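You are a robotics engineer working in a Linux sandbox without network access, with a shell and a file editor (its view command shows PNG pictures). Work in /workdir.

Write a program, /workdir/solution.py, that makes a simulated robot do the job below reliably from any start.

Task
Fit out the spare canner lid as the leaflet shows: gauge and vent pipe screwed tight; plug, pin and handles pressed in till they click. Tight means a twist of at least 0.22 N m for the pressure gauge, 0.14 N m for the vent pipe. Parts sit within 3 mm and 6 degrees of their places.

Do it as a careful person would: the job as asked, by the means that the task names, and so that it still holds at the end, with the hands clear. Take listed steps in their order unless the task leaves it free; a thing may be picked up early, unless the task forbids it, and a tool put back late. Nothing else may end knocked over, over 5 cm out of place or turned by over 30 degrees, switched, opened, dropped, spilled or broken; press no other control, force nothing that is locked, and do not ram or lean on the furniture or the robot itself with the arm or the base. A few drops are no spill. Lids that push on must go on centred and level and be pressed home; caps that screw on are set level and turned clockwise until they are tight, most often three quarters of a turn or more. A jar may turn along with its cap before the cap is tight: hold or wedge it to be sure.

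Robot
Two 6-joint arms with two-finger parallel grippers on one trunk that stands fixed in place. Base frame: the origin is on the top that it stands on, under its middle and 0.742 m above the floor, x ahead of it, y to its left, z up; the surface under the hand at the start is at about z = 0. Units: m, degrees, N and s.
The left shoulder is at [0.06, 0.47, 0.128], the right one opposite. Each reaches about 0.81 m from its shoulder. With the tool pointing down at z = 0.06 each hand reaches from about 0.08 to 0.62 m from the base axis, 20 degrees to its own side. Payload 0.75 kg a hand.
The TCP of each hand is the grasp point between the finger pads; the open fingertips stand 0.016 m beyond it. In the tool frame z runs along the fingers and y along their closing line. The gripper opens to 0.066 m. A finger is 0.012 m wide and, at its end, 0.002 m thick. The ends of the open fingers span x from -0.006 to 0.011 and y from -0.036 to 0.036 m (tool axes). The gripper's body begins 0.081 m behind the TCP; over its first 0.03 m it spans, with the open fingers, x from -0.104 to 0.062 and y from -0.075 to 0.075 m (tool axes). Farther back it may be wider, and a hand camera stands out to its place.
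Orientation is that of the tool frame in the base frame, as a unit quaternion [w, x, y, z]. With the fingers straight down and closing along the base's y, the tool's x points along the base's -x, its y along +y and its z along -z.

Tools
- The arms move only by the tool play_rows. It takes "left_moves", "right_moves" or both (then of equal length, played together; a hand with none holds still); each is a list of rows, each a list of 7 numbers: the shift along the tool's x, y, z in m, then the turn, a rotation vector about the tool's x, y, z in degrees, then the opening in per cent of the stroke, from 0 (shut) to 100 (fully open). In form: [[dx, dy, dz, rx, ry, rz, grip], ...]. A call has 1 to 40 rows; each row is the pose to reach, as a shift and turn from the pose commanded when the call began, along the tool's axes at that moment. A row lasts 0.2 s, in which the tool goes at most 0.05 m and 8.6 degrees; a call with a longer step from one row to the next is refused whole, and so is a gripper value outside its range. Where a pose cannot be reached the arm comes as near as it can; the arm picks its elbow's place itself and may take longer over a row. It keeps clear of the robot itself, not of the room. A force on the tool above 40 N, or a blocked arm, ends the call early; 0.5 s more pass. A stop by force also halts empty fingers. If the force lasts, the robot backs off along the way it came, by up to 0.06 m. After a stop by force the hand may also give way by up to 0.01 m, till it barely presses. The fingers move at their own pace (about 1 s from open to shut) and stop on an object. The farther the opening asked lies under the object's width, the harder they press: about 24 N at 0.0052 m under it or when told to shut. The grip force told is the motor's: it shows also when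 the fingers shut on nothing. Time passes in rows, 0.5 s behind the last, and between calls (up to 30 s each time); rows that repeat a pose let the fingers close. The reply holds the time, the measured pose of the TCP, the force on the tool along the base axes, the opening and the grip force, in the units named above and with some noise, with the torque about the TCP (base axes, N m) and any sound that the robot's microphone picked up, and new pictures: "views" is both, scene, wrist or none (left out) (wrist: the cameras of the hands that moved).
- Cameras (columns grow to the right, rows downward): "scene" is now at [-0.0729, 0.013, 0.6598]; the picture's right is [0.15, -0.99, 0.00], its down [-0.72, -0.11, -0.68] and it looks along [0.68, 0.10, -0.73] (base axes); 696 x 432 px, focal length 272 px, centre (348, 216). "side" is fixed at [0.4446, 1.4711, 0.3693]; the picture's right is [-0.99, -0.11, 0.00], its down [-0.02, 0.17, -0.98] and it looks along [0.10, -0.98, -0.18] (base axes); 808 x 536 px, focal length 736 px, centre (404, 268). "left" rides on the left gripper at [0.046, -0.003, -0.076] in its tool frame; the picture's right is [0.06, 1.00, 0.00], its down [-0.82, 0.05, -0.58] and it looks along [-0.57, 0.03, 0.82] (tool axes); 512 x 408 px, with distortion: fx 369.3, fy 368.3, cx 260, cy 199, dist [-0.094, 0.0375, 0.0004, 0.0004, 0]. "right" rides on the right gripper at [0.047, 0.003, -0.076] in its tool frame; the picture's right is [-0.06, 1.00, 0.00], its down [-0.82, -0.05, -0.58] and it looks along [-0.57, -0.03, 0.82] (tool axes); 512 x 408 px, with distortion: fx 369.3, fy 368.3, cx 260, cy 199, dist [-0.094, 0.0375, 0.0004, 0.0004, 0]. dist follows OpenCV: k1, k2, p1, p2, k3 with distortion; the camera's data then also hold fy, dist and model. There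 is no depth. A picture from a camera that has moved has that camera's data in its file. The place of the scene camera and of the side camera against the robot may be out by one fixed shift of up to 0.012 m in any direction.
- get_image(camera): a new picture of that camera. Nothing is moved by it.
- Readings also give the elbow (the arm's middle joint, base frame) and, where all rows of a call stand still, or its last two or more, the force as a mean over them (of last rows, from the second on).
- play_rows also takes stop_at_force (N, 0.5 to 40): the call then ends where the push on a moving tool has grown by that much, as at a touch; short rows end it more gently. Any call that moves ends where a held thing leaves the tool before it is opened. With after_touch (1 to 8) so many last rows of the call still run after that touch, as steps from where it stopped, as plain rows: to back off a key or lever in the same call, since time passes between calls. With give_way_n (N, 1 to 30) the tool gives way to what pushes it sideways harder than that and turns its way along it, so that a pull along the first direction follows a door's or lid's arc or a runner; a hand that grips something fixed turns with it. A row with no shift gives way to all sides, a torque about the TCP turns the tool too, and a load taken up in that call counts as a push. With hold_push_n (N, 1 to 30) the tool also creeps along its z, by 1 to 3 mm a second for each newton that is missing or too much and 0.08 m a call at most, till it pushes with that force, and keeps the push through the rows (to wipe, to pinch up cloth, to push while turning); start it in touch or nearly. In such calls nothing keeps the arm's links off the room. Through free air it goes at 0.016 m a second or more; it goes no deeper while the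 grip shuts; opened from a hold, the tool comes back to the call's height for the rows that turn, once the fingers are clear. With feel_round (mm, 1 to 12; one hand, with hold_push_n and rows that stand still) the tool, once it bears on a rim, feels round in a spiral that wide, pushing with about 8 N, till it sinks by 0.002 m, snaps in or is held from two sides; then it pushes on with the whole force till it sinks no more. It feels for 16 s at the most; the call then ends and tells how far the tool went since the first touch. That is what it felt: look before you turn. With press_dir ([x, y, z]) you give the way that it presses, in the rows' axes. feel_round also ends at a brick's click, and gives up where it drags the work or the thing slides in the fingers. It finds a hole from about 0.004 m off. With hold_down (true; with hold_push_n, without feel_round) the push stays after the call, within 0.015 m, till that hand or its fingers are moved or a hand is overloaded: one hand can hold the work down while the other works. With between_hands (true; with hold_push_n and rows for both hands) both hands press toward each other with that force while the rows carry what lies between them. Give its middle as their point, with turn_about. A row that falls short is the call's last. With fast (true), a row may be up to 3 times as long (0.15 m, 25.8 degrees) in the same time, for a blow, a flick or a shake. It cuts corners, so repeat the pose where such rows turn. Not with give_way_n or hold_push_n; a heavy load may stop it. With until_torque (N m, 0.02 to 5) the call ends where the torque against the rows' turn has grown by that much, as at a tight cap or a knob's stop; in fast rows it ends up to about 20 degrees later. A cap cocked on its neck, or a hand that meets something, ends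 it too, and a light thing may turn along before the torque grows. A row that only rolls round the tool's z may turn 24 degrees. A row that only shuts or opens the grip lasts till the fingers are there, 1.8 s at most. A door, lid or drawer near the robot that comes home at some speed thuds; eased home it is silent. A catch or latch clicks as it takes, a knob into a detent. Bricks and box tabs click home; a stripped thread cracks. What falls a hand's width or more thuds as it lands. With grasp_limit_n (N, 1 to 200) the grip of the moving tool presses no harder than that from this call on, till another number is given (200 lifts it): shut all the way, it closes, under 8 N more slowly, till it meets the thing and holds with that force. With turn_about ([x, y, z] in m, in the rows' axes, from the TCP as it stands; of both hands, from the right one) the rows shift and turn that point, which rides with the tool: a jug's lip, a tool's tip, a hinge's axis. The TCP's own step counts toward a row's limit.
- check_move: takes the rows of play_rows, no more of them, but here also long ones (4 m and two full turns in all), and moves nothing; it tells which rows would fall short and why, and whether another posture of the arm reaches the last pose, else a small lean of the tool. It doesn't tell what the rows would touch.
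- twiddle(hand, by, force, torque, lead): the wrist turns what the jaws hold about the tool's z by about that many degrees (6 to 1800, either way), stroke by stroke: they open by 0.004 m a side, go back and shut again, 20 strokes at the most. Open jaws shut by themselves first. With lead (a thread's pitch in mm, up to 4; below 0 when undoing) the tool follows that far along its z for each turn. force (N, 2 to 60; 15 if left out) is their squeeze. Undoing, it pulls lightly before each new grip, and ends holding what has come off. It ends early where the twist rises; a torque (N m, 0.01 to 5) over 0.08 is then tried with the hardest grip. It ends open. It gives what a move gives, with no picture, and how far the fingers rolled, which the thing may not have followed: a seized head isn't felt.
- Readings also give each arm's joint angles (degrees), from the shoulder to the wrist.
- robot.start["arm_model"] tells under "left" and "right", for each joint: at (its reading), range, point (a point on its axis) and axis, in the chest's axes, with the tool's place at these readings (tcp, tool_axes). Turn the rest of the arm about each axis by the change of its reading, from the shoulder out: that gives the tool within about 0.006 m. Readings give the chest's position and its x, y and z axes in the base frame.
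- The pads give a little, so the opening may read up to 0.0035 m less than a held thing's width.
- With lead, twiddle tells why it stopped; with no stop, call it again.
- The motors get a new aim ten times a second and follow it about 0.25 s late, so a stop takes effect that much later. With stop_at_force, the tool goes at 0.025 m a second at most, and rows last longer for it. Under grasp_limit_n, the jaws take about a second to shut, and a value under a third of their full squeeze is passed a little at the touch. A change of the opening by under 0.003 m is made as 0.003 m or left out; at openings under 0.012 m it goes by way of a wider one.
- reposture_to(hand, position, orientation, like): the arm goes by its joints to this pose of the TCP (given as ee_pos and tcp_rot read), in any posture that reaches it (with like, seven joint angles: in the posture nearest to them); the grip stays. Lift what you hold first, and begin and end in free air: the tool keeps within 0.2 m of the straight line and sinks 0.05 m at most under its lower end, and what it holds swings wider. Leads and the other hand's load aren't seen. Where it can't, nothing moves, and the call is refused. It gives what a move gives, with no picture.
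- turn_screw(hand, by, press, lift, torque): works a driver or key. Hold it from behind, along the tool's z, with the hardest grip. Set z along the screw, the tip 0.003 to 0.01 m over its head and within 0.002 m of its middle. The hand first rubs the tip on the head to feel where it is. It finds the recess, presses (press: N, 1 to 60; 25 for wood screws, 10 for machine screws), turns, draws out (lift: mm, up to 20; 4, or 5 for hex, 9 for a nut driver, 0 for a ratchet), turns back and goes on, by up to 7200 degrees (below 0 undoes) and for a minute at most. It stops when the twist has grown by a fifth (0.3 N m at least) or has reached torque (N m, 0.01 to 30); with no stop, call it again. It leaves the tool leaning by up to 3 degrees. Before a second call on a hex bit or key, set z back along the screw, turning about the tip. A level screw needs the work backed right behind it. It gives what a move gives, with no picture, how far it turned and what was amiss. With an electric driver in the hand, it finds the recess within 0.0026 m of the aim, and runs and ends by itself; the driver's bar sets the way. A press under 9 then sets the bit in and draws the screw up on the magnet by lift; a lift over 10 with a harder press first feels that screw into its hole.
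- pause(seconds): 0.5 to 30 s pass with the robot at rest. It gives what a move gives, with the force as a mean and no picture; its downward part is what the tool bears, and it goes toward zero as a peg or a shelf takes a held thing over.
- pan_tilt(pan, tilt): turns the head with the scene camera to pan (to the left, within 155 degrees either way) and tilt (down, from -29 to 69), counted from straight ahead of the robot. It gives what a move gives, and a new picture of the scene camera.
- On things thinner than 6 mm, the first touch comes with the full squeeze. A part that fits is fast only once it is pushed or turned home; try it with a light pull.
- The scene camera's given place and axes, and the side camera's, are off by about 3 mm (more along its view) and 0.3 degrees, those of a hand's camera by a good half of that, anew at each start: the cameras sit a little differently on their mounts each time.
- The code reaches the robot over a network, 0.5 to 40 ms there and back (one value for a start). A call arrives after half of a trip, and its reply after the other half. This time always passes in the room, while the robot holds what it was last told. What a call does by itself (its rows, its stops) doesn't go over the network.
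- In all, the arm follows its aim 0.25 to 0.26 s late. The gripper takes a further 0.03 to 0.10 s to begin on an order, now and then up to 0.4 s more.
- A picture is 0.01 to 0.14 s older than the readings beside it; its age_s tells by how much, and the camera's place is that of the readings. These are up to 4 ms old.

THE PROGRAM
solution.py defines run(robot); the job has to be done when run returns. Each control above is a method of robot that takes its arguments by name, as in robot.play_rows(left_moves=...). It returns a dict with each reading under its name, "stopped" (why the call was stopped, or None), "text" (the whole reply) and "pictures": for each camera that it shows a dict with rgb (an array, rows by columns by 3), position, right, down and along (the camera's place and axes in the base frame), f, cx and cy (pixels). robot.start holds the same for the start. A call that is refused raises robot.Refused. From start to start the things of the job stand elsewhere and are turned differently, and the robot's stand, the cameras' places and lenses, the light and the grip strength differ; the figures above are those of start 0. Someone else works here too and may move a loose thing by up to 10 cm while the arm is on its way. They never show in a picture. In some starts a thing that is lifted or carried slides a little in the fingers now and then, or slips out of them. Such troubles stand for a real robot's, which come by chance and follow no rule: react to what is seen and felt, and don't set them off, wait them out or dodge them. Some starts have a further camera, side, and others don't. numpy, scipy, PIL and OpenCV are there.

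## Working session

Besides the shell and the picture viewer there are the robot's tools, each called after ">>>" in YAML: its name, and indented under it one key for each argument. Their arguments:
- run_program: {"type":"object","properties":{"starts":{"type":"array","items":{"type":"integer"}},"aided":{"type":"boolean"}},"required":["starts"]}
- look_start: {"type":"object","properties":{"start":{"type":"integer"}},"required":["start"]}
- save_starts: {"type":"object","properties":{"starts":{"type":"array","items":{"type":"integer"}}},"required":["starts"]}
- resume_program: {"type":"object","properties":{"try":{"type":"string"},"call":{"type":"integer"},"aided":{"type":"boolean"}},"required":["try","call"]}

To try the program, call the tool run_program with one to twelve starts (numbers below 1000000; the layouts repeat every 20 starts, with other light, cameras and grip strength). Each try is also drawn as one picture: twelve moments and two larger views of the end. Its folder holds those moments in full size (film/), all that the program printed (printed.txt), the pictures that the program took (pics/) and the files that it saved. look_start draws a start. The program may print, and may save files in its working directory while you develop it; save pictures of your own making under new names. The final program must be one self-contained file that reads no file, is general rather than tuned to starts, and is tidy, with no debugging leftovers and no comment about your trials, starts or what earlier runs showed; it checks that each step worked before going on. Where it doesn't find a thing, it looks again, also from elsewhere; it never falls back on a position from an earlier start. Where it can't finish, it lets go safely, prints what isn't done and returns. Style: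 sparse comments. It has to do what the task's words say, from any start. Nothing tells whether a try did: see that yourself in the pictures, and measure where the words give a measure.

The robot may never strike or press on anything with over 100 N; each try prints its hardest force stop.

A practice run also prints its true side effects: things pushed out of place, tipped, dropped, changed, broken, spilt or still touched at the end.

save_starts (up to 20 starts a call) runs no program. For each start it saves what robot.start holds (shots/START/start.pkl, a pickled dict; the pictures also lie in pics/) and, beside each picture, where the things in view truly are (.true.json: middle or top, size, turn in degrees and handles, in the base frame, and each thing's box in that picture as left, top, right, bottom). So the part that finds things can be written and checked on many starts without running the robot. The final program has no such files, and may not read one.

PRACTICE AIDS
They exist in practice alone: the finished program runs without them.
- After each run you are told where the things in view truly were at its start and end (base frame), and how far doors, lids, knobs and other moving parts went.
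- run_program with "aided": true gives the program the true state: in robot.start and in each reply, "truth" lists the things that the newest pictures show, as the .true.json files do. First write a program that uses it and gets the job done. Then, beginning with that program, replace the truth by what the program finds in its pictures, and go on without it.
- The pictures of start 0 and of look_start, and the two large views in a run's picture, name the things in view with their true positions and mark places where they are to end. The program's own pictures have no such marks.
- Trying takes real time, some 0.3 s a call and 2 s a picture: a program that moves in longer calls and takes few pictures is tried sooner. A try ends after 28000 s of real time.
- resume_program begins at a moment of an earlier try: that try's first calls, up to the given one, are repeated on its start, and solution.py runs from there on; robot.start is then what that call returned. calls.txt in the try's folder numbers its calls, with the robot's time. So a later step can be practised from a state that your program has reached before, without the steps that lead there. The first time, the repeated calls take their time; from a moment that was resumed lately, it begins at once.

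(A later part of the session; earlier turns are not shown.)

```bash
cd /workdir; cat src/f_job.py | tail -n +331; cat src/z_run.py; cat dev/main.py dev/mk.sh dev/p1.py; cat /tmp/h1.txt
```

```text
        part.taken_at, part.taken_from, part.clicks = arm.tool(), part.T, self.clicks()
        say('at', inv(at) @ arm.tool())  #D
        if norm(apply(part.taken_at, grasp.pad) - apply(at, grasp.pad)) > 3 * MM:
            raise Trouble('something is in the way')
        arm.fingers(0)
        say('grip', inv(at) @ arm.tool(), arm.gap * 1e3, grasp.width * 1e3, arm.reply[arm.side + '_grip_force'])  #D
        if not grasp.fits(arm.gap):
            raise Trouble('missed')
        arm.slide(shift(Z * 0.014) @ part.taken_at, step=0.005)
        if part.placed and (arm.tool() - part.taken_at)[2, 3] < 4 * MM:
            raise Trouble('it is stuck')
        arm.slide(shift(Z * 0.035) @ part.taken_at, step=0.005)
        gripped = inv(part.taken_at) @ part.T
        part.in_hand, part.T, part.placed = gripped, None, False
        self.check_hold(part)
        if norm((part.in_hand - gripped) @ grasp.frame[:, 3]) > 6.5 * MM:
            raise Trouble('it is sliding out of the fingers')

    def check_hold(self, part):
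        """See how the part sits in the fingers now. The pads keep it centred and square to them."""
        arm, grasp = self.arms[part.side], part.grasp
        view = arm.look()
        if not grasp.fits(arm.gap):
            raise Trouble('it slipped')
        held = part.in_hand @ grasp.frame
        held = shift(-Y * held[1, 3]) @ held @ pose(rot(rotvec(turn_onto(Y, held[1, :3])) * grasp.squared))
        shape, guess = placed(part.kind.shape, inv(grasp.frame)), arm.tool() @ held
        prior = spread((1.5, 0.3, 1.5), np.where(grasp.squared, 0.2, 3))
        ray = np.r_[unit(apply(inv(guess), view.T[:3, 3])), 0, 0, 0]

        def fitted(reach, x=0, z=0, pitch=0, depth=1.0):
            fit = Fit(shape, guess @ shift(np.array([x, 0, z]) * MM) @ spin(Y, pitch), [view],
                      prior + np.outer(ray, ray) / (depth * MM) ** 2, (reach, min(reach, 6), 4, 3, 2))
            change = untwist(inv(guess) @ fit.T)
            return fit.quality - 8 * norm(change[:3]) - 12 * abs(change @ ray) - 0.2 * norm(change[3:]), fit

        fits = [fitted(reach, depth=depth) for reach in (4, 8, 16) for depth in (0.1, 1)]
        if max(fits, key=by_cost)[0] < 0.6:
            fits += [fitted(12, pitch=pitch) for pitch in (-24, -12, 12, 24)]
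            fits += [fitted(12, x, z) for x, z in itertools.product((-5, 0, 5), repeat=2)]
        fit = max(fits, key=by_cost)[1]
        note('guess', held=held, frame=grasp.frame, squared=grasp.squared)  #D
        part.in_hand = inv(arm.tool()) @ (fit.T if fit.quality > 0.25 else guess) @ inv(grasp.frame)
        note_view('held', view, T=arm.tool() @ part.in_hand, kind=part.kind.name)  #D
        say('held', fit.quality, fit.count, inv(guess) @ fit.T, arm.gap * 1e3, truth_of(arm, part, arm.tool() @ part.in_hand))  #D
        return view

    def hover(self, part, places):
        """Bring a held part over the handiest of the places; returns that place and the view of it."""
        arm = self.arms[part.side]
        for _ in range(4):
            grasp = copy.copy(part.grasp)
            grasp.T = inv(part.in_hand)
            place = Planner(self, arm, part).best_place(places, grasp, held=True)[1]
            if place is None:
                break
            self.go(arm, arm.joints(shift(Z * (part.kind.entry + 0.02)) @ place @ grasp.T, margin=0), part)
            view = self.check_hold(part)
            change = untwist(grasp.T @ part.in_hand)
            if norm(change[:3]) < 4 * MM and norm(change[3:]) < rad(5):
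                return place, view
        raise Trouble('it sits badly in the fingers')

    def lower(self, part, target, gate):
        """Let a held part down, lined up exactly as it passes the gate; tells if it got through."""
        arm, entry, tip = self.arms[part.side], part.kind.entry, part.in_hand[:3, 3]

        def at(height):
            return shift(Z * height) @ target @ inv(part.in_hand)

        def height():
            return (arm.tool() @ part.in_hand - target)[2, 3]

        stages = [(entry + 4 * MM, 0.8)]
        if gate:
            stages += [(gate + 4 * MM, 0.6), (gate + 1.5 * MM, 0.45)][int(gate >= entry):]
        for h, within in stages:
            arm.slide(at(h), step=0.004)
            arm.settle(at(h), tip, within=(within, within, 0.9), tries=8)
            say('  settled', inv(target) @ arm.tool() @ part.in_hand)  #D
        for h in np.linspace(h, -3 * MM if gate else -1.5 * MM, 2 + int(h / 0.003))[1:]:
            arm.slide(at(h), step=0.002, touching=True)
            say('  to', h * 1e3, inv(target) @ arm.tool() @ part.in_hand)  #D
            if height() < 0.8 * MM or height() - h > (4.5 if abs(height() - gate) < 2.5 * MM else 7) * MM:
                break
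        arm.relax()
        through = max(3 * MM, gate - 6 * MM if not part.kind.finish else 0) if gate else 6 * MM
        if height() > through and gate and part.kind not in (WASHER, RING):
            arm.push(8, feel_round=4)
            arm.push(1)
            say('  felt', inv(target) @ arm.tool() @ part.in_hand)  #D
        return height() < through

    def line_up(self, part, view, target):
        """The target as this hand's camera sees it now, or None if the lid has moved."""
        assembly = placed(LID, self.lid) + [solid for other in self.parts if other.done for solid in other.solids()]
        held = placed(part.kind.shape, view.arm.tool() @ part.in_hand)
        fit = Fit(assembly, np.eye(4), [view], spread(0.5, 0.15), others=held)
        aside = (apply(fit.T, target[:3, 3]) - target[:3, 3]) * [1, 1, 0]
        say('aside', fit.quality, fit.count, aside * 1e3)  #D
        if fit.quality > 0.4 and fit.count > 60:
            return shift(aside) @ target
        before = self.seat(part)
        if not self.track_lid([view]):
            self.find_lid(view.arm, part)
            return None
        return target if norm((self.seat(part) - before)[:3, 3]) < 2 * MM else None

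    def put(self, part, places):
        """Set a held part down in one of the places, or without any, on its seat."""
        arm, kind = self.arms[part.side], part.kind
        gate = 0 if places else kind.entry
        if gate and kind is RING:
            gate = (self.weight.T - self.seats(part)[0])[2, 3] + WEIGHT_SHOULDER
        for attempt in range(5):
            target, view = self.hover(part, places or self.seats(part))
            if gate:
                target = self.line_up(part, view, target)
                if target is None:
                    continue
                target = shift(apply(spin(Z, 100 * attempt), X) * 1.2 * MM * (attempt > 1)) @ target
            if self.lower(part, target, gate):
                part.T, part.in_hand, part.placed = arm.tool() @ part.in_hand, None, not places
                return self.withdraw(arm, part.grasp.opening)
            arm.slide(shift(Z * (kind.entry + 0.02)) @ target @ inv(part.in_hand), step=0.004)
        raise Trouble('it does not go on')

    def withdraw(self, arm, opening):
        arm.fingers(opening)
        for way in (-arm.tool()[:3, 2], Z):
            T = shift(way * 0.04) @ arm.tool()
            if arm.joints(T, margin=1) is not None:
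                return arm.slide(T, step=0.006)

    def put_back(self, part):
        """Take a held part back to where it came from, or else let it down where it is."""
        arm = self.arms[part.side]
        was, now = (apply(T, part.kind.hull)[:, 2].min() for T in (part.taken_from, part.taken_at @ part.in_hand))
        back = shift(Z * max(was - now, 0)) @ part.taken_at
        try:
            if norm((arm.tool() - back)[:2, 3]) > 0.01:
                arm.slide(shift(Z * 0.02) @ arm.tool(), step=0.005)
                self.go(arm, arm.joints(shift(Z * 0.035) @ back, margin=0), part)
            arm.slide(shift(Z * MM) @ back, step=0.003)
        except self.faults:
            for _ in range(3 * arm.holds()):
                arm.push(2)
        arm.relax()
        part.T = arm.tool() @ part.in_hand

    def recover(self, part):
        """After a mishap: put back what the hand still holds, let go and back off."""
        arm = self.arms[part.side]
        arm.relax()
        if part.in_hand is not None and arm.holds():
            self.put_back(part)
        part.in_hand = None
        if arm.holds() or Planner(self, arm).room([arm.tool()], STROKE) < 0.02:
            self.withdraw(arm, min(arm.gap + 12 * MM, STROKE) if arm.holds() else arm.opening)

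    def press(self, part):
        """Press a part home with the shut fingers, harder and harder until it clicks."""
        arm = self.use_nearer(part)
        planner, top = Planner(self, arm, part), apply(part.T, 2 * part.kind.middle)
        tools = [shift(top) @ facing(yaw) @ shift(-FINGERTIP) for yaw in range(0, 360, 20)]
        costs = [(planner.strain([T, shift(Z * 0.03) @ T]), T) for T in tools if planner.room([T], 0) > 4 * MM]
        at = min((option for option in costs if option[0] is not None), key=by_cost, default=(0, None))[1]
        if at is None:
            raise Trouble('no room to press it')
        arm.fingers(0)
        self.go(arm, arm.joints(shift(Z * 0.03) @ at))
        arm.slide(shift(Z * 3 * MM) @ at, step=0.006)
        arm.settle(shift(Z * 3 * MM) @ at, FINGERTIP, within=(0.8, 0.8, 1.5), tilt=2, tries=6)
        for force in (10, 17, 24, 30, 30):
            arm.push(force)
            say('  push', force, inv(at) @ arm.tool(), arm.force)  #D
            if self.clicks() > part.clicks:
                break
        arm.push(1)
        self.withdraw(arm, 0)
        if self.clicks() == part.clicks:
            raise Trouble('it does not click')

    def screw(self, part):
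        """Turn a part that stands on its stud until it is tight, and see that it went down."""
        arm, seat = self.use_nearer(part), self.seat(part)
        part.T = seat @ spin(Z, yaw_of(inv(seat) @ part.T))
        Wrench(self, arm, part).tighten()
        self.withdraw(arm, part.grasp.opening)
        if not (self.examine(part, part.middle()) and self.seated(part, drop=0)):
            raise Trouble('it is not screwed down')

    def seats(self, part):
        """Where the part may be let go on the lid."""
        headings = (0, 180) if part.kind is HANDLE else range(0, 360, 15)
        if part.kind is GAUGE and part.turned_right:
            headings = [GAUGE_HEADING]
        return [shift(Z * part.kind.drop) @ self.seat(part) @ spin(Z, a) for a in headings]

    def move(self, part):
        """Take the part to its seat, or else to where it can be grasped better."""
        for side in (part.side, self.other(self.arms[part.side]).side):
            planner = Planner(self, self.use(side), part)
            for part.turned_right in (True, False) if part.kind is GAUGE and len(part.tried) < 7 else (False,):
                grasp, places = planner.plan(self.seats(part))
                if grasp:
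                    part.side = side
                    self.pick(part, grasp)
                    return self.put(part, places)
        raise Trouble('no way to grasp it')

    def fit_out(self, part):
        """Look at the part and do what it needs next, until it is fitted."""
        trouble = None
        for _ in range(16):
            try:
                if trouble:
                    self.recover(part)
                    trouble = None
                self.find(part)
                if self.seated(part):
                    part.placed = True
                    if part.kind.finish:
                        getattr(self, part.kind.finish)(part)
                    part.done, part.views = True, []
                    return
                self.move(part)
            except self.faults as fault:
                trouble = fault
                say('TROUBLE', part.kind.name, fault)  #D
        if trouble:
            self.recover(part)
        raise Lost(f'could not fit the {part.kind.name}: {trouble or "it does not stay in its place"}')

    def inspect(self):
        """Look over the finished lid; a part that seems out of place is looked at closely."""
        for side in self.arms:
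            arm = self.use(side)
            views = self.look_round(arm, np.array([0, 0.09 * arm.sign, 0.06]), 0.08)
            self.track_lid(views)
            for part in self.parts:
                if part.kind not in (WASHER, VENT) and (part.seat[1, 3] > 0) == (side == 'left'):
                    fit = self.recognise(part, views, part.middle(), part.T)
                    moved = norm(apply(fit.T, part.kind.middle) - part.middle())
                    say('inspect', part.kind.name, fit.quality, fit.count, inv(self.seat(part)) @ fit.T)  #D
                    if fit.quality < 0.35 or moved > 3 * MM:
                        part.done = self.examine(part, part.middle()) and self.seated(part)

    def run(self):
        for arm in self.arms.values():
            arm.swing(arm.parking)
        for arm in self.arms.values():
            self.calibrate(arm)
        self.find_leaflet()
        for _ in range(3):
            for part in self.parts:
                if not part.done:
                    mark(self, 'before %d' % self.parts.index(part))  #D
                    self.fit_out(part)
            mark(self, 'before 10')  #D
            self.inspect()
            if all(part.done for part in self.parts):
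                return

    def stand_clear(self):
        """Put down whatever is held and take both hands away from the work."""
        for part in self.parts:
            if part.in_hand is not None:
                with contextlib.suppress(*self.faults):
                    self.recover(part)
        for arm, attempt in itertools.product(self.arms.values(), range(3)):
            with contextlib.suppress(*self.faults):
                if arm.holds() or attempt and np.abs(arm.q - arm.parking).max() > rad(4):
                    arm.relax()
                    self.withdraw(arm, min(arm.gap + 12 * MM, STROKE))
                self.park(arm)


def run(robot):
    robot = Counting(robot); seed_lid(robot)  #D
    job = Job(robot)
    try:
        job.run()
    except (Lost, *job.faults) as fault:
        print('Stopped:', fault)
    finally:
        job.stand_clear()
        save_log(job.arms, robot.start)  #D
    missing = [part.kind.name for part in job.parts if not part.done]
    print('Not done: ' + ', '.join(missing) if missing else 'The lid is fitted out.')
def steps(job,ks):
    skip=set()
    for k in ks:
        if k in skip: continue
        TRUTH['late']=0; TRUTH['until']=max(a.reply['time_s'] for a in job.arms.values())+1300
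        try: mark(job,'before %d'%k); job.fit_out(job.parts[k]) if k<10 else job.inspect()
        except (Lost,*job.faults) as e:
            say('GAVE UP',k,e); TRUTH['late']=1; job.stand_clear(); skip|={0:{1},2:{3,4,5},3:{4,5},4:{5}}.get(k,set())|{10}
    TRUTH['late']=1; job.stand_clear()
    say('ALL DONE' if all(p.done for p in job.parts) else 'NOT DONE',[k for k,p in enumerate(job.parts) if not p.done])
def run(robot):
    robot=Counting(robot); seed_lid(robot); job=Job(robot)
    try:
        for arm in job.arms.values(): arm.swing(arm.parking)
        for arm in job.arms.values(): job.calibrate(arm)
        job.find_leaflet(); steps(job,range(11))
    finally: save_log(job.arms,robot.start)
#!/bin/bash
cd /workdir; cat src/[a-y]_*.py dev/logger.py > dev/core.py; cat dev/core.py "$@" > solution.py; python3 -c "import ast;ast.parse(open('solution.py').read())"
from off import *
import core
from d2 import runs
from p2 import setup
msg=[]; core.say=lambda *a: msg.append(a)
ASK=[0]; _m=Arm.may_go
def may(a,q):
    ASK[0]+=1; P=apply(a.tool(q),hand_points(STROKE)[0]); return min(s.distance(P).min() for s in stand_solids(a)[:3])>.026 and min(s.distance(P).min() for s in stand_solids(a)[3:])>.01
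Arm.may_go=may
def leaf(job,d):
    lf=[t for e in d['log'] if e.get('truth') for t in e['truth'] if 'leaf' in t['name']][0]; lid=np.array([t['centre'] for t in d['start']['truth'] if t['name']=='spare canner lid'][0])
    job.leaflet=placed(behind_leaflet(6,8),shift((np.array(lf['centre'])-lid)*[1,1,0])@spin(Z,lf['yaw']%180-90)@shift((-.2865,-.22,0)))
def chain(job,p):
    a=job.arms[p.side]; line=''; p.turned_right=True; n0=ASK[0]
    for step in range(4):
        a.q=a.parking; seats=job.seats(p); g,places=Planner(job,a,p).plan(seats)
        if g is None: line+=' NONE'; break
        c,place=Planner(job,a,p).best_place(places or seats,g); a.gap=g.opening
        r1=Planner(job,a).route(a.joints(p.T@g.T@shift(-Z*.045))); a.q=a.joints(shift(Z*.035)@p.T@g.T); a.gap=g.width
        r2=Planner(job,a,p).route(a.joints(shift(Z*(p.kind.entry+.02))@place@g.T),apply(inv(g.T),p.kind.hull[::3]))
        line+=' %.1f:%d,%d%s%s%s'%(msg[-1][2],*g.key[:2],'' if not places else 'U' if place[2,2]>.9 else 'L','' if r1 else 'R1','' if r2 else 'R2'); p.T=tidy(p.kind,place); a.q=a.parking
        if not places: break
    else: line+=' LOOP'
    return line+(' a%d'%(ASK[0]-n0) if ASK[0]-n0>20 else '')
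if __name__=='__main__':
  for run in runs[int(sys.argv[1])::2]:
    t0=time.time(); d,job,*_=setup(int(run[9:]),0); leaf(job,d); line=run[9:]
    for p in job.parts:
        line+=' |'+p.kind.name[:2]+chain(job,p)
        p.T=job.seat(p)@spin(Z,-90*(p.kind is GAUGE)); p.done=True
    print(line,'%.0fs'%(time.time()-t0),flush=True)
22 |wa 0.6:1,0 |ga 3.8:3,54 a325 |ve 3.4:0,62 |we -0.2:0,0 |ri 0.5:0,0 |ri 0.8:0,0 |pl 0.3:0,0 |pi 4.3:0,-62 a101 |ha 2.3:2,-12 |ha NONE a220 91s
25 |wa 0.8:1,0 |ga 6.6:1,105L 4.5:1,-54U 0.4:0,12 a200 |ve 4.6:0,90L 2.6:0,47 |we -0.2:0,0 |ri 0.4:0,0 |ri 0.8:0,0 |pl 0.3:0,0 |pi 6.6:0,-90L 3.4:0,47 a178 |ha 1.7:2,-12 |ha 0.3:0,0 242s
27 |wa 0.6:1,0 |ga 4.4:1,-54U -0.2:1,0 a46 |ve 4.9:0,105L 3.1:0,62 |we -0.2:0,0 |ri 0.4:0,0 |ri 0.8:0,0 |pl 0.3:0,0 |pi 3.3:0,-54 |ha 1.3:2,-12 |ha 0.4:0,0 119s
29 |wa 0.6:1,0 |ga 4.5:2,54U -0.3:0,0 a315 |ve 2.5:0,-54 |we 0.5:0,-12 a49 |ri 0.5:0,0 |ri 0.8:0,0 |pl 0.3:0,0 |pi 3.4:0,47 a107 |ha 1.3:2,-12 |ha 0.3:0,0 71s
31 |wa 0.6:1,0 |ga 7.0:4,-40U -0.2:0,0 |ve 2.7:0,-54 |we 2.9:0,62 |ri 0.5:0,0 |ri 0.8:0,0 |pl 0.3:0,0 |pi 3.3:0,54 |ha 1.3:4,-12 |ha 0.2:0,0 46s
```

```bash
cd /workdir; cat src/a_math.py src/d_arm.py
```

```text
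"""Fit out the spare canner lid: washer, gauge, vent pipe, weight, rings, plug, pin, handles.

All poses are 4 x 4 matrices in the lid's frame (origin on the table under the lid's middle).
Both arms are calibrated against the lid with their own cameras; parts are found by fitting
edge models to the pictures.
"""
import contextlib
import copy
import itertools
import operator

import cv2
import numpy as np
from scipy.spatial.transform import Rotation

X, Y, Z = np.eye(3)
MM = 0.001
rad, deg, norm, by_cost = np.radians, np.degrees, np.linalg.norm, operator.itemgetter(0)


def rot(v):
    return cv2.Rodrigues(np.asarray(v, float))[0]


def rotvec(R):
    return Rotation.from_matrix(R).as_rotvec()


def pose(R=None, p=(0, 0, 0)):
    T = np.eye(4)
    if R is not None:
        T[:3, :3] = R
    T[:3, 3] = p
    return T


def shift(p):
    return pose(None, p)


def spin(axis, degrees):
    return pose(rot(axis * rad(degrees)))


def inv(T):
    return pose(T[:3, :3].T, -T[:3, :3].T @ T[:3, 3])


def apply(T, points):
    return np.asarray(points) @ T[:3, :3].T + T[:3, 3]


def apply_all(poses, points):
    return points @ poses[:, :3, :3].transpose(0, 2, 1) + poses[:, None, :3, 3]


def twist(x):
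    return pose(rot(x[3:]), x[:3])


def untwist(T):
    return np.r_[T[:3, 3], rotvec(T[:3, :3])]


def unit(v):
    return v / np.maximum(norm(v, axis=-1, keepdims=True), 1e-12)


def angle(a, b):
    return deg(np.arccos(np.clip(unit(a) @ unit(b), -1, 1)))


def yaw_of(T):
    return deg(np.arctan2(T[1, 0], T[0, 0]))


def on_table(T):
    return shift(T[:3, 3] * [1, 1, 0]) @ spin(Z, yaw_of(T))


def turn_onto(a, b):
    return rot(unit(np.cross(a, b) + 1e-9 * np.roll(a, 1)) * rad(angle(a, b)))


def between(A, B, t):
    R = A[:3, :3] @ rot(t * rotvec(A[:3, :3].T @ B[:3, :3]))
    return pose(R, A[:3, 3] + t * (B - A)[:3, 3])


def spread(mm, degrees):
    """Information matrix of a pose known to so many mm and degrees (one value or three each)."""
    return np.diag(np.r_[np.ones(3) * mm * MM, np.ones(3) * rad(degrees)] ** -2.0)


class Trouble(Exception):
    """A step that did not work out, and may be tried again."""


class Lost(Exception):
    """The job cannot go on."""


# ---------------------------------------------------------------- arms

LINKS = np.array([[0, 0, 0], [0, 0, 0], [0.0595, 0, 0.3], [0, 0, 0.2], [0, 0, 0.1], [0, 0, 0.1997]])
AXES = np.array([Z, Y, Y, Z, Y, Z])
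LOW, HIGH = rad([-175, -104, 2, -175, -105, -175]), rad([175, 70, 178, 175, 126, 175])
MASSES = [(1, (0.02, 0, 0.2), 0.8), (2, (0, 0, 0.1), 0.35), (3, (0, 0, 0.05), 0.4),
          (4, (0, 0, 0.05), 0.12), (5, (-0.005, 0, -0.115), 0.6)]
SAG = rad([0, 0.155, 0.11, 0.6, 0.5, 0])
DEAD_BAND = rad([0.22, 0.57, 0.42, 0.17, 0.12, 0.33])
STIFFNESS = np.array([43, 265, 227, 10.4, 37, 10.4])
STROKE, ROLL = 0.066, np.eye(6)[5]


def frames(q):
    """The frame after each joint, from the shoulder; the last one is the tool's."""
    links = (pose(rot(axis * value), link) for link, axis, value in zip(LINKS, AXES, q))
    return list(itertools.accumulate(links, np.matmul))


def jacobian(q, point=(0, 0, 0)):
    chain = frames(q)
    tip = apply(chain[-1], point)
    axes = np.array([T[:3, :3] @ axis for T, axis in zip(chain, AXES)])
    return np.c_[np.cross(axes, tip - np.array(chain)[:, :3, 3]), axes].T


def sag(q):
    chain = frames(q)
    torque = [sum(np.cross(apply(chain[i], at) - chain[j][:3, 3], -9.8 * kg * Z)
                  for i, at, kg in MASSES if i >= j) @ chain[j][:3, :3] @ AXES[j] for j in range(6)]
    return SAG * torque


def joints_for(T, flipped=False):
    wrist = T[:3, 3] - LINKS[5, 2] * T[:3, 2]
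    upper, fore, far = norm(LINKS[2]), LINKS[3, 2] + LINKS[4, 2], norm(wrist)
    if not 0.1 < far < upper + fore:
        return None
    bend = np.arctan2(LINKS[2, 0], LINKS[2, 2])
    waist = np.arctan2(wrist[1], wrist[0])
    shoulder = (np.arctan2(np.hypot(*wrist[:2]), wrist[2]) - bend
                - np.arccos((upper ** 2 + far ** 2 - fore ** 2) / (2 * upper * far)))
    elbow = np.arccos((far ** 2 - upper ** 2 - fore ** 2) / (2 * upper * fore)) + bend
    M, s = (rot(Z * waist) @ rot(Y * (shoulder + elbow))).T @ T[:3, :3], -1 if flipped else 1
    return np.array([waist, shoulder, elbow, np.arctan2(s * M[1, 2], s * M[0, 2]),
                     s * np.arccos(np.clip(M[2, 2], -1, 1)), np.arctan2(s * M[2, 1], -s * M[2, 0])])


def facing(yaw=0.0, pitch=0.0):
    """Fingers down and the camera looking toward yaw; pitch swings the fingers that way."""
    return spin(Z, yaw) @ spin(Y, 180 - pitch)


class Arm:
    """One arm: its readings, its calibration against the lid, and moves that allow for friction."""

    def __init__(self, robot, side):
        self.robot, self.side, self.sign = robot, side, 1 if side == 'left' else -1
        start = robot.start
        self.shoulder = shift(np.add(start['chest position'], start['arm_model'][side]['point'][1]))
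        self.clicks, self.surveys, self.sight = 0, 0, None
        self.parking = rad([-10 * self.sign, -25, 95, 0, 105, 0])
        self.read(start)
        picture = start['pictures'][side]
        self.nominal_mount = pose(inv(frames(self.q)[-1])[:3, :3] @ self.camera_axes(picture),
                                  (0.0464, -0.0028 * self.sign, -0.0761))
        self.home = shift((-0.3, 0, 0)) @ self.shoulder
        self.sightings, self.finger_info, self.finger_pull = [], np.zeros((6, 6)), np.zeros(6)
        self.adopt(np.zeros(18))
        self.opening, self.trim = STROKE, np.zeros(6)
        self.lose_aim()

    @staticmethod
    def camera_axes(picture):
        axes = np.array([picture['right'], picture['down'], picture['along']]).T
        return Rotation.from_matrix(axes).as_matrix()

    def read(self, reply):
        self.reply, side = reply, self.side
        R = Rotation.from_quat(np.roll(reply[side + '_tcp_rot'], -1)).as_matrix()
        if side in reply.get('pictures', {}) and hasattr(self, 'nominal_mount'):
            R = self.camera_axes(reply['pictures'][side]) @ self.nominal_mount[:3, :3].T
        told = rad(np.delete(reply[side + '_joint angles'], 2)) * np.where(AXES[:, 2], -self.sign, 1)
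        q = joints_for(inv(self.shoulder) @ pose(R, reply[side + '_ee_pos']), told[4] < 0)
        self.q = told if q is None or np.abs(q - told).max() > rad(3) else q
        self.gap = reply[side + '_finger_gap']
        self.force = np.array(reply[side + '_contact_force'])  #D
        self.clicks += any(word in str(reply.get('heard')) for word in ('snap', 'click'))
        self.torque = -R[:, 2] @ reply[side + '_wrist_torque']

    def adopt(self, errors):
        self.errors = errors
        self.base, self.offset = self.home @ twist(errors[:6]), errors[6:12]
        self.mount = twist(errors[12:]) @ self.nominal_mount

    def tool(self, q=None):
        return self.base @ frames((self.q if q is None else q) + self.offset)[-1]

    def camera(self, q):
        return self.tool(q) @ self.mount

    def joints(self, T, margin=4):
        q = joints_for(inv(self.base) @ T)
        if q is None:
            return None
        q = q - self.offset
        inside = (q > LOW + rad(margin)).all() and (q < HIGH - rad(margin)).all()
        return q if inside and q[2] > rad(24 + margin) and q[4] > rad(8 + margin) else None

    def calibrate(self, view, fit):
        """Add a sighting of the lid; refit stand, joint offsets and camera mount to all of them."""
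        seen = inv(view.T) @ fit.T
        doubt = 4 * np.linalg.inv(fit.info + spread(30, 10)) + np.linalg.inv(spread(0.4, 0.15))
        self.sightings.append((view.q, seen, np.linalg.cholesky(np.linalg.inv(doubt)).T))
        prior = np.r_[np.diag(spread((100, 100, 2.5), (0.2, 0.2, 10))), rad([0.5, 1, 1, 2.5, 2.5, 2.5]) ** -2,
                      np.diag(spread(2, 0.2))]
        prior = np.diag(prior)
        prior[12:, 12:] += self.finger_info
        centre = np.linalg.solve(prior, np.r_[np.zeros(12), self.finger_pull])

        def misfit(errors):
            self.adopt(errors)
            return np.concatenate([W @ untwist(inv(self.camera(q) @ M)) for q, M, W in self.sightings])

        x = self.errors
        for _ in range(4):
            r = misfit(x)
            J = np.array([misfit(x + step) - r for step in np.eye(18) * 1e-6]).T / 1e-6
            weight = np.repeat(1 / (1 + (r.reshape(-1, 6) ** 2).sum(1) / 30), 6) if _ > 1 else np.ones(len(r))
            x = x - np.linalg.solve(J.T @ (J * weight[:, None]) + prior, J.T @ (weight * r) + prior @ (x - centre))
        self.adopt(x)

    def rows(self, aims):
        back = inv(frames(self.aim)[-1])
        steps = np.array([untwist(back @ frames(aim)[-1]) for aim in aims])
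        rows = np.c_[steps[:, :3], deg(steps[:, 3:]), np.full(len(steps), 100 * self.opening / STROKE)]
        return {self.side + '_moves': rows.tolist()}

    def may_go(self, q):
        """Asks the robot whether it would let the arm go there, with a little to spare."""
        aims = [*np.linspace(self.aim, q - sag(q), 8)[1:], q - sag(q) + rad([0, 0, 0.8, 0, 0, 0])]
        (name, rows), = self.rows(aims).items()
        for before, row in zip(rows, rows[1:]):
            if norm(np.subtract(row, before)[3:6]) > 180:
                row[3:6] = np.multiply(row[3:6], 1 - 360 / norm(row[3:6])).tolist()
        text = self.robot.check_move(**{name: rows})['text']
        note('may', q=q, side=self.side, text=text)  #D
        return str(len(rows)) not in text.split('(')[0]

    def play(self, aims, may_stop=False, **options):
        """Send joint aims as rows; tells whether the call stopped early."""
        steps, aim = [], self.aim
        for goal in aims:
            step = untwist(inv(frames(aim)[-1]) @ frames(goal)[-1])
            n = 1 + int(max(norm(step[:3]) / 0.035, norm(step[3:]) / rad(7.5), np.abs(goal - aim).max() / rad(9)))
            steps += list(np.linspace(aim, goal, 1 + (n if (goal - aim)[:5].any() else 1))[1:])
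            aim = goal
        for k in range(0, len(steps), 40):
            self.read(self.robot.play_rows(**self.rows(steps[k:k + 40]), **options))
            self.aim = steps[k:k + 40][-1]
            if 'out of reach' in self.reply['text'] and np.abs(self.q - self.aim).max() > rad(5):
                self.lose_aim()
                raise Trouble('the arm fell short')
            if self.reply['stopped']:
                self.lose_aim()
                if may_stop:
                    return True
                raise Trouble(self.reply['stopped'])
        return False

    def lose_aim(self):
        self.wind, self.goal = np.zeros(6), self.q
        self.aim = self.q - sag(self.q) + self.trim

    def anchor(self):
        """In free air: take up where the joints have come to rest against their aim."""
        ideal = self.q - sag(self.q) + self.wind
        self.goal, self.trim = self.q, np.clip(self.aim - ideal, -rad(0.6), rad(0.6))
        self.aim = ideal + self.trim

    def follow(self, path, touching=False):
        """Move through joint positions, leading each joint by its sag and its friction."""
        if not touching:
            self.anchor()
        fading, aims = 0.5 ** (min(1, np.abs(path[-1] - self.goal).max()) / len(path)), []
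        for q in path:
            self.wind = np.clip(self.wind + 4 * (q - self.goal), -DEAD_BAND, DEAD_BAND)
            self.goal, self.trim = q, self.trim * fading
            aims.append(q - sag(q) + self.wind + self.trim)
        self.play(aims + aims[-1:])

    def relax(self):
        """Stop pressing on whatever the hand touches."""
        self.wind, self.goal = np.zeros(6), self.q
        self.play(np.linspace(self.aim, self.q - sag(self.q) + self.trim, 4)[1:], may_stop=True)

    def swing(self, *stops):
        """Move by the joints through some positions, easing in and out."""
        stops = np.array([self.q, *stops])
        way = np.r_[0, np.cumsum(np.abs(np.diff(stops, axis=0) * [1, 1, 1, 0.7, 0.7, 0.5]).max(1) + 1e-9)]
        n = int(way[-1] / rad(3)) + 2
        ease = way[-1] * (1 - np.cos(np.pi * np.arange(1, n + 1) / n)) / 2
        self.follow(np.array([np.interp(ease, way, joint) for joint in stops.T]).T)

    def slide(self, T, step=0.012, touching=False):
        """Move the tool along a straight line."""
        start = self.tool(self.goal if touching else self.q)
        change = untwist(inv(start) @ T)
        n = int(max(norm(change[:3]) / step, norm(change[3:]) / rad(4))) + 1
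        path = [self.joints(between(start, T, k / n), margin=0) for k in range(1, n + 1)]
        if any(q is None for q in path) or np.abs(np.diff([self.q] + path, axis=0)).max() > 1:
            raise Trouble('out of reach')
        self.follow(path, touching)

    def settle(self, T, point=(0, 0, 0), within=(0.4, 0.4, 1.0), tilt=1.0, tries=14):
        """Nudge the joints until the tool's point is within so many mm of where T has it."""
        tolerance = np.r_[np.multiply(within, MM), rad([tilt] * 3)]
        for _ in range(tries):
            now = self.tool()
            error = np.r_[apply(T, point) - apply(now, point), rotvec(T[:3, :3] @ now[:3, :3].T)] / tolerance
            self.anchor()
            if norm(error[:2]) < 1 and np.abs(error[2:]).max() < 1:
                return True
            J = np.kron(np.eye(2), self.base[:3, :3]) @ jacobian(self.q + self.offset, point) / tolerance[:, None]
            grain = rad([0.08, 0.2, 0.15, 0.3, 0.25, 0.5])
            options = []
            for used in map(np.array, itertools.product((False, True), repeat=6)):
                dq = np.zeros(6)
                A = J[:, used]
                dq[used] = np.linalg.solve(A.T @ A + np.diag(0.02 / grain[used] ** 2), A.T @ error)
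                noise = 0.2 * (np.array([0.1, 0.15, 0.15, 0.1, 0.1, 0.1]) * rad(1) * norm(J, axis=0))[used] ** 2
                options.append((norm(J @ dq - error) ** 2 + noise.sum() + 9 * (not used.any()), dq))
            dq = np.clip(min(options, key=lambda option: option[0])[1], -0.03, 0.03)
            wind = np.where(dq == 0, 0.7 * self.wind, np.clip(self.wind + 12 * dq, -0.8 * DEAD_BAND, 0.8 * DEAD_BAND))
            wind = np.where(dq * self.wind > 0, np.sign(dq) * np.maximum(np.abs(wind), np.abs(self.wind)), wind)
            change, self.wind = 0.8 * dq + wind - self.wind, wind
            self.play([self.aim + change * t for t in (0.6, 1)])
        return False

    def roll(self, to, pace, **options):
        """Turn the last joint alone, to so many degrees."""
        way = rad(to) - self.aim[5]
        n = int(abs(way) / rad(pace)) + 1
        self.wind[5] = np.sign(way) * DEAD_BAND[5]
        return self.play([self.aim + ROLL * way * min(k / n, 1) for k in range(1, n + 2)], **options)

    def push(self, force, **options):
        """Creep straight down until the tool bears with this force."""
        down = -frames(self.aim)[-1][2, :3]
        self.play([self.aim] * 3, may_stop=True, hold_push_n=force, press_dir=down.tolist(), **options)
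        self.lose_aim()

    def look(self):
        self.play([self.aim], views='wrist')
        return View(self, self.reply['pictures'][self.side])

    def fingers(self, opening):
        if opening != self.opening:
            self.opening = opening
            self.play([self.aim] * 2, may_stop=True, grasp_limit_n=200)

    def holds(self):
        return self.opening == 0 and self.gap > 3 * MM

    def aimed_at(self, point, yaw, pitch, distance):
        """The tool pose from which the camera has a point in the clear part of its picture."""
        T = facing(yaw, pitch)
        camera = T @ self.mount
        return shift(point - unit(camera[:3, 2] - 0.12 * camera[:3, 1]) * distance - camera[:3, 3]) @ T
```

```bash
cd /workdir; cat src/b_shapes.py
```

```text
# ---------------------------------------------------------------- shapes

class Solid:
    """A box, or a cylinder along its own z that may have a bore; edges may be rounded off."""

    def __init__(self, T, half, cylinder, bore=0.0, fillet=0.0, drawn=(0, 1, 2)):
        self.T, self.back, self.half = T, inv(T), np.array(half, float)
        self.cylinder, self.bore, self.fillet, self.drawn = cylinder, bore, fillet, drawn

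    def moved(self, T):
        return Solid(T @ self.T, self.half, self.cylinder, self.bore, self.fillet, self.drawn)

    def edges(self, eye, step):
        """Points and tangents of the sharp edges, and of the contours that the eye sees."""
        h, eye, found = self.half, apply(self.back, eye), []

        def add(points, tangents, first, second, fillet):
            tangents = np.broadcast_to(tangents, points.shape)
            if fillet:
                out = unit(np.cross(tangents, eye - points))
                a, b = (out * first).sum(1), (out * second).sum(1)
                points = points + fillet * (out * np.sign(a + b)[:, None] - first - second)
                points, tangents = points[a * b > 0], tangents[a * b > 0]
            found.append((points, tangents))

        def line(centre, axis):
            n = max(1, round(2 * h[axis] / step))
            return centre + np.outer((np.arange(n) + 0.5) / n * 2 - 1, np.eye(3)[axis] * (h - self.fillet))

        if self.cylinder:
            for r in filter(None, (h[0], self.bore)):
                n = max(8, round(2 * np.pi * r / step))
                a = (np.arange(n) + 0.5) * 2 * np.pi / n
                out = np.c_[np.cos(a), np.sin(a), np.zeros(n)]
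                for end in (-Z, Z):
                    add(r * out + end * h, out[:, [1, 0, 2]] * [-1, 1, 0], out, end, self.fillet * (r == h[0]))
            if norm(eye[:2]) > h[0]:
                for a in np.arctan2(eye[1], eye[0]) + np.arccos(h[0] / norm(eye[:2])) * np.array([-1, 1]):
                    add(line(h * [np.cos(a), np.sin(a), 0], 2), Z, X, Y, 0)
        else:
            for axis, u, v in itertools.product(self.drawn, (-1, 1), (-1, 1)):
                along, first, second = np.roll(np.diag([1.0, u, v]), axis, 1)
                add(line((first + second) * h, axis), along, first, second, self.fillet)
        points, tangents = map(np.vstack, zip(*found))
        return apply(self.T, points), tangents @ self.T[:3, :3].T

    def crossing(self, points, eye):
        """Where the line from each point (0) to the eye (1) enters the solid, and if it does."""
        skin = 0.15 * MM + 0.3 * self.fillet
        p, h = apply(self.back, points), self.half - skin
        d = apply(self.back, eye) - p + 1e-12

        def in_circle(r):
            a, b = (d[:, :2] ** 2).sum(1), (p[:, :2] * d[:, :2]).sum(1)
            root = np.sqrt(np.maximum(b * b - a * ((p[:, :2] ** 2).sum(1) - r * r), 0))
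            return (-b - root) / a, (-b + root) / a

        lo, hi = (-h * np.sign(d) - p) / d, (h * np.sign(d) - p) / d
        if self.cylinder:
            lo[:, :2], hi[:, :2] = (t[:, None] for t in in_circle(h[0]))
        lo, hi = lo.max(1), hi.min(1)
        if self.bore:
            start, end = in_circle(self.bore + skin)
            hi = np.where((start < hi) & (hi < end), start, hi)
        return hi, lo < hi

    def distance(self, points):
        p = np.abs(apply(self.back, points))
        if self.cylinder:
            d = np.stack([np.hypot(p[..., 0], p[..., 1]), p[..., 2]], -1) - self.half[1:]
        else:
            d = p - self.half
        return norm(np.maximum(d, 0), axis=-1) + np.minimum(d.max(-1), 0)


def disc(r, z0, z1, x=0, y=0, bore=0, fillet=0, drawn=(2,)):
    half = np.array([r, r, (z1 - z0) / 2]) * MM
    return Solid(shift(np.array([x, y, (z0 + z1) / 2]) * MM), half, True, bore * MM, fillet * MM, drawn)


def block(hx, hy, z0, z1, x=0, y=0, fillet=0, drawn=(0, 1, 2)):
    half = np.array([hx, hy, (z1 - z0) / 2]) * MM
    return Solid(shift(np.array([x, y, (z0 + z1) / 2]) * MM), half, False, 0, fillet * MM, drawn)


def placed(shape, T):
    return [solid.moved(T) for solid in shape]


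def covered(shape, points, eye):
    hidden = np.zeros(len(points), bool)
    for solid in shape:
        at, hit = solid.crossing(points, eye)
        hidden |= hit & (at > 0)
    return hidden


def outline(shape, eye, step):
    """The edges of a shape that the eye sees: points, tangents, and which lie on its silhouette."""
    points, tangents = map(np.vstack, zip(*(s.edges(eye, step) for s in shape if s.drawn)))
    hidden, inner = np.zeros((2, len(points)), bool)
    for solid in shape:
        at, hit = solid.crossing(points, eye)
        hidden |= hit & (at > 0)
        inner |= hit
    return points[~hidden], tangents[~hidden], ~inner[~hidden]


def hull(shape, step):
    """Points along all edges and round sides of a shape."""
    sharp = [Solid(s.T, s.half, s.cylinder) for s in shape]
    return np.vstack([s.edges(apply(s.T, rot(Z * a) @ X), step)[0] for s in sharp for a in (0, 1.05, 2.1)[:1 + 2 * s.cylinder]])


def clearance(points, margins, shape):
    """How far the points stay clear of the table and of a shape, beyond their margins."""
    least = (points[..., 2] - margins).min()
    low, high = points.reshape(-1, 3).min(0), points.reshape(-1, 3).max(0)
    for solid in shape:
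        centre, extent = solid.T[:3, 3], np.abs(solid.T[:3, :3]) @ solid.half
        if norm(np.maximum(np.maximum(low - centre, centre - high) - extent, 0)) - np.max(margins) < least:
            least = min(least, (solid.distance(points) - margins).min())
    return least


LID = [disc(135, 12, 26), disc(14, 53, 56.4), disc(4.2, 56.4, 71),
       disc(13, 53, 55.3, y=72), disc(3, 55.3, 65.5, y=72),
       disc(12, 53, 61.6, y=-72, bore=5.4), disc(9, 53, 61.6, x=-72, bore=3.9)]
for sign in (1, -1):
    LID += [block(29, 28, 21, 28.2, y=148 * sign), block(19.6, 2.7, 28.2, 40.2, y=160.4 * sign)]
LID += [disc(132 - 6.5 * k, 13, 31 + 5.45 * k, drawn=()) for k in range(5)]
BOARD = [block(160, 360, 0, 12, x=10)]
HOLDERS = [block(30, 3, 12, 20, x=25, y=y + aside) for y in (235, 320) for aside in (-12.5, 12.5)]
HOLDERS += [disc(11, 12, 20, 30, -240), disc(10, 12, 20, 30, -310), disc(4.2, 12, 22, 100, -240),
            disc(9, 12, 20, 100, -310), disc(4.2, 20, 32, 100, -310), disc(3.2, 12, 20, 110, 235)]
LEAFLET = [block(1.5, 210, 0, 304, x=1.5).moved(shift((0.19, 0.22, 0.002)) @ spin(Y, 30))]


def behind_leaflet(ahead, aside):
    """The room that the leaflet's stand takes up, with so many mm to spare."""
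    return [block(80, 210 + aside, 0, 310, x=80).moved(shift((0.19 - ahead * MM, 0.22, 0)) @ spin(Y, 30)),
            block(100, 210 + aside, 0, 10, x=292 - ahead, y=220)]


# ---------------------------------------------------------------- parts

class Kind:
    """A sort of part. Its origin is the middle of its underside, and z points up once it is fitted.

    It is let go at `drop` over its seat, and has to be brought in from `entry` over that (mm).
    A grip is a point, a turn (y is the closing line) and a width; paint tests a pixel's colour.
    """

    def __init__(self, name, shape, grips, rests, entry, drop, finish=None, torque=0.0, turns=None,
                 paint=lambda red, yellow, light: True):
        self.name, self.shape, self.finish, self.torque, self.paint = name, shape, finish, torque, paint
        self.entry, self.drop, self.round = entry * MM, drop * MM, turns is None
        self.hull = hull(shape, 5 * MM)
        self.middle = Z * self.hull[:, 2].max() / 2
        self.radius = norm(self.hull - self.middle, axis=1).max()
        self.grips = [(shift(np.multiply(at, MM)) @ turn, width * MM) for at, turn, width in grips]
        self.rests = [shift(-Z * ((self.hull - self.middle) @ T[2, :3]).min()) @ T @ shift(-self.middle) for T in rests]
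        self.alike = [spin(Z, a) for a in range(0, 360, 15 if self.round else 180)]
        self.turns = [T[:3, :3] for T in turns or (
            spin(Z, 137.5 * i) @ spin(Y, deg(np.arccos(1 - i / 110))) for i in np.arange(0.5, 220))]


def turnings(yaws, pitches, rolls, first=(np.eye(4),)):
    return [spin(Z, a) @ spin(Y, b) @ spin(X, c) @ T for a in yaws for b in pitches for c in rolls for T in first]


LEVEL, ON_SIDE, ON_END = np.eye(4), spin(X, 90), spin(Y, 90)
WASHER = Kind('washer', [disc(13.5, 0, 4, bore=5.5)], [((0, 0, 2), LEVEL, 27), ((0, 0, 3.6), LEVEL, 27)], [LEVEL],
              entry=12.1, drop=2.5, paint=lambda red, yellow, light: (red > 0.2) & (yellow > 0.08))
RING = Kind('ring', [disc(22.5, 0, 7, bore=14)], [((0, 0, 3.5), LEVEL, 45)], [LEVEL], entry=45, drop=1)
VENT = Kind('vent pipe', [disc(13.5, 0, 13.2, bore=4), disc(13.5, 11.8, 14.5, fillet=1.3), disc(3.9, 13, 40, fillet=1.2)],
            [((0, 0, 8), LEVEL, 27), ((0, 0, 20), ON_SIDE, 40)], [LEVEL, ON_END],
            entry=6.2, drop=4, finish='screw', torque=0.14)
WEIGHT = Kind('weight', [disc(21, 0, 4.1, bore=7.3), disc(12.9, 4.1, 27.6, fillet=1.2),
                         disc(8, 25.6, 39, fillet=1), disc(10.7, 36.1, 50.2, fillet=3.2)],
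              [((0, 0, 17), LEVEL, 26), ((0, 0, 25.1), ON_SIDE, 50.2)], [LEVEL, spin(Y, 101)], entry=22, drop=0)
PLUG = Kind('plug', [disc(5.3, 0, 10, fillet=2.5), disc(11, 7.2, 19, fillet=1.7)],
            [((0, 0, 14), LEVEL, 22), ((0, 0, 9.5), ON_SIDE, 19)], [LEVEL, ON_END],
            entry=6.2, drop=1, finish='press', paint=lambda red, yellow, light: yellow < -0.05)
PIN = Kind('pin', [disc(4, 0, 11, fillet=3), disc(7.45, 7.3, 25.2, fillet=1.9)],
           [((0, 0, 17), LEVEL, 15), ((0, 0, 12.6), ON_SIDE, 25.2)], [ON_END],
           entry=6.3, drop=1, finish='press', paint=lambda red, yellow, light: (red > 0.28) & (yellow < 0.1))
HANDLE = Kind('handle', [block(45, 14.6, 0, 13.3), block(45, 15, 11.8, 22, fillet=3)],
              [((x, 0, 11), turn, width) for x in (0, -25, 25) for turn, width in ((LEVEL, 30), (ON_SIDE, 22))],
              [LEVEL, ON_END, spin(Y, -90)], entry=11, drop=1, finish='press',
              turns=turnings(range(0, 180, 10), (-26, -13, 0, 13, 26), (-16, 0, 16), (LEVEL, ON_SIDE))
              + turnings(range(0, 180, 12), [90], [0]), paint=lambda red, yellow, light: (light < 0.8) & (yellow < 0.12))
GAUGE = Kind('gauge', [block(10, 5.77, 0, 14.1, drawn=(1, 2)).moved(spin(Z, a)) for a in (0, 60, 120)]
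             + [disc(5.9, 14.1, 23.2), disc(27.9, -11.2, 11.2, fillet=1.8).moved(shift(Z * 50 * MM) @ ON_SIDE)],
             [((0, 0, 58), LEVEL, 22.4)] + [((0, 0, 50), spin(Y, a) @ spin(Z, 90), 56) for a in (0, -30, 30, -55, 55)],
             [LEVEL, ON_SIDE, spin(X, -90)], entry=6.6, drop=4, finish='screw', torque=0.22,
             turns=turnings(range(0, 360, 12), (-14, 0, 14), (76, 90, 104)) + turnings(range(0, 180, 12), [0], [0]))
GAUGE.alike = [LEVEL]
GAUGE_HEADING = -84  # whole turns and a few degrees later, the dial faces the lock pin
WEIGHT_SHOULDER = 27.6 * MM
CLEAREST_FIRST = [WASHER, RING, PLUG, PIN, WEIGHT, HANDLE, GAUGE, VENT]


class Part:
    """One part: its seat on the lid, the holder where it is kept, and what is known of it so far."""

    def __init__(self, kind, side, seat, holder=None):
        self.kind, self.side, self.seat = kind, side, shift(np.multiply(seat, MM))
        self.holder = [np.multiply(holder, MM)] if holder else []
        self.T = self.in_hand = self.grasp = self.taken_at = self.taken_from = None
        self.leads, self.views, self.tried, self.clicks = [], [], [], 0
        self.placed = self.done = self.turned_right = False

    def middle(self):
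        return apply(self.T, self.kind.middle)

    def solids(self):
        return [] if self.T is None else placed(self.kind.shape, self.T)


def tidy(kind, T):
    """The same pose of a round part, turned about its axis so that its y is level."""
    if kind in (WASHER, RING) and T[2, 2] < 0:
        T = T @ shift(2 * kind.middle) @ spin(X, 180)
    return T @ spin(Z, deg(np.arctan2(T[2, 1], T[2, 0]))) if kind.round else T
```

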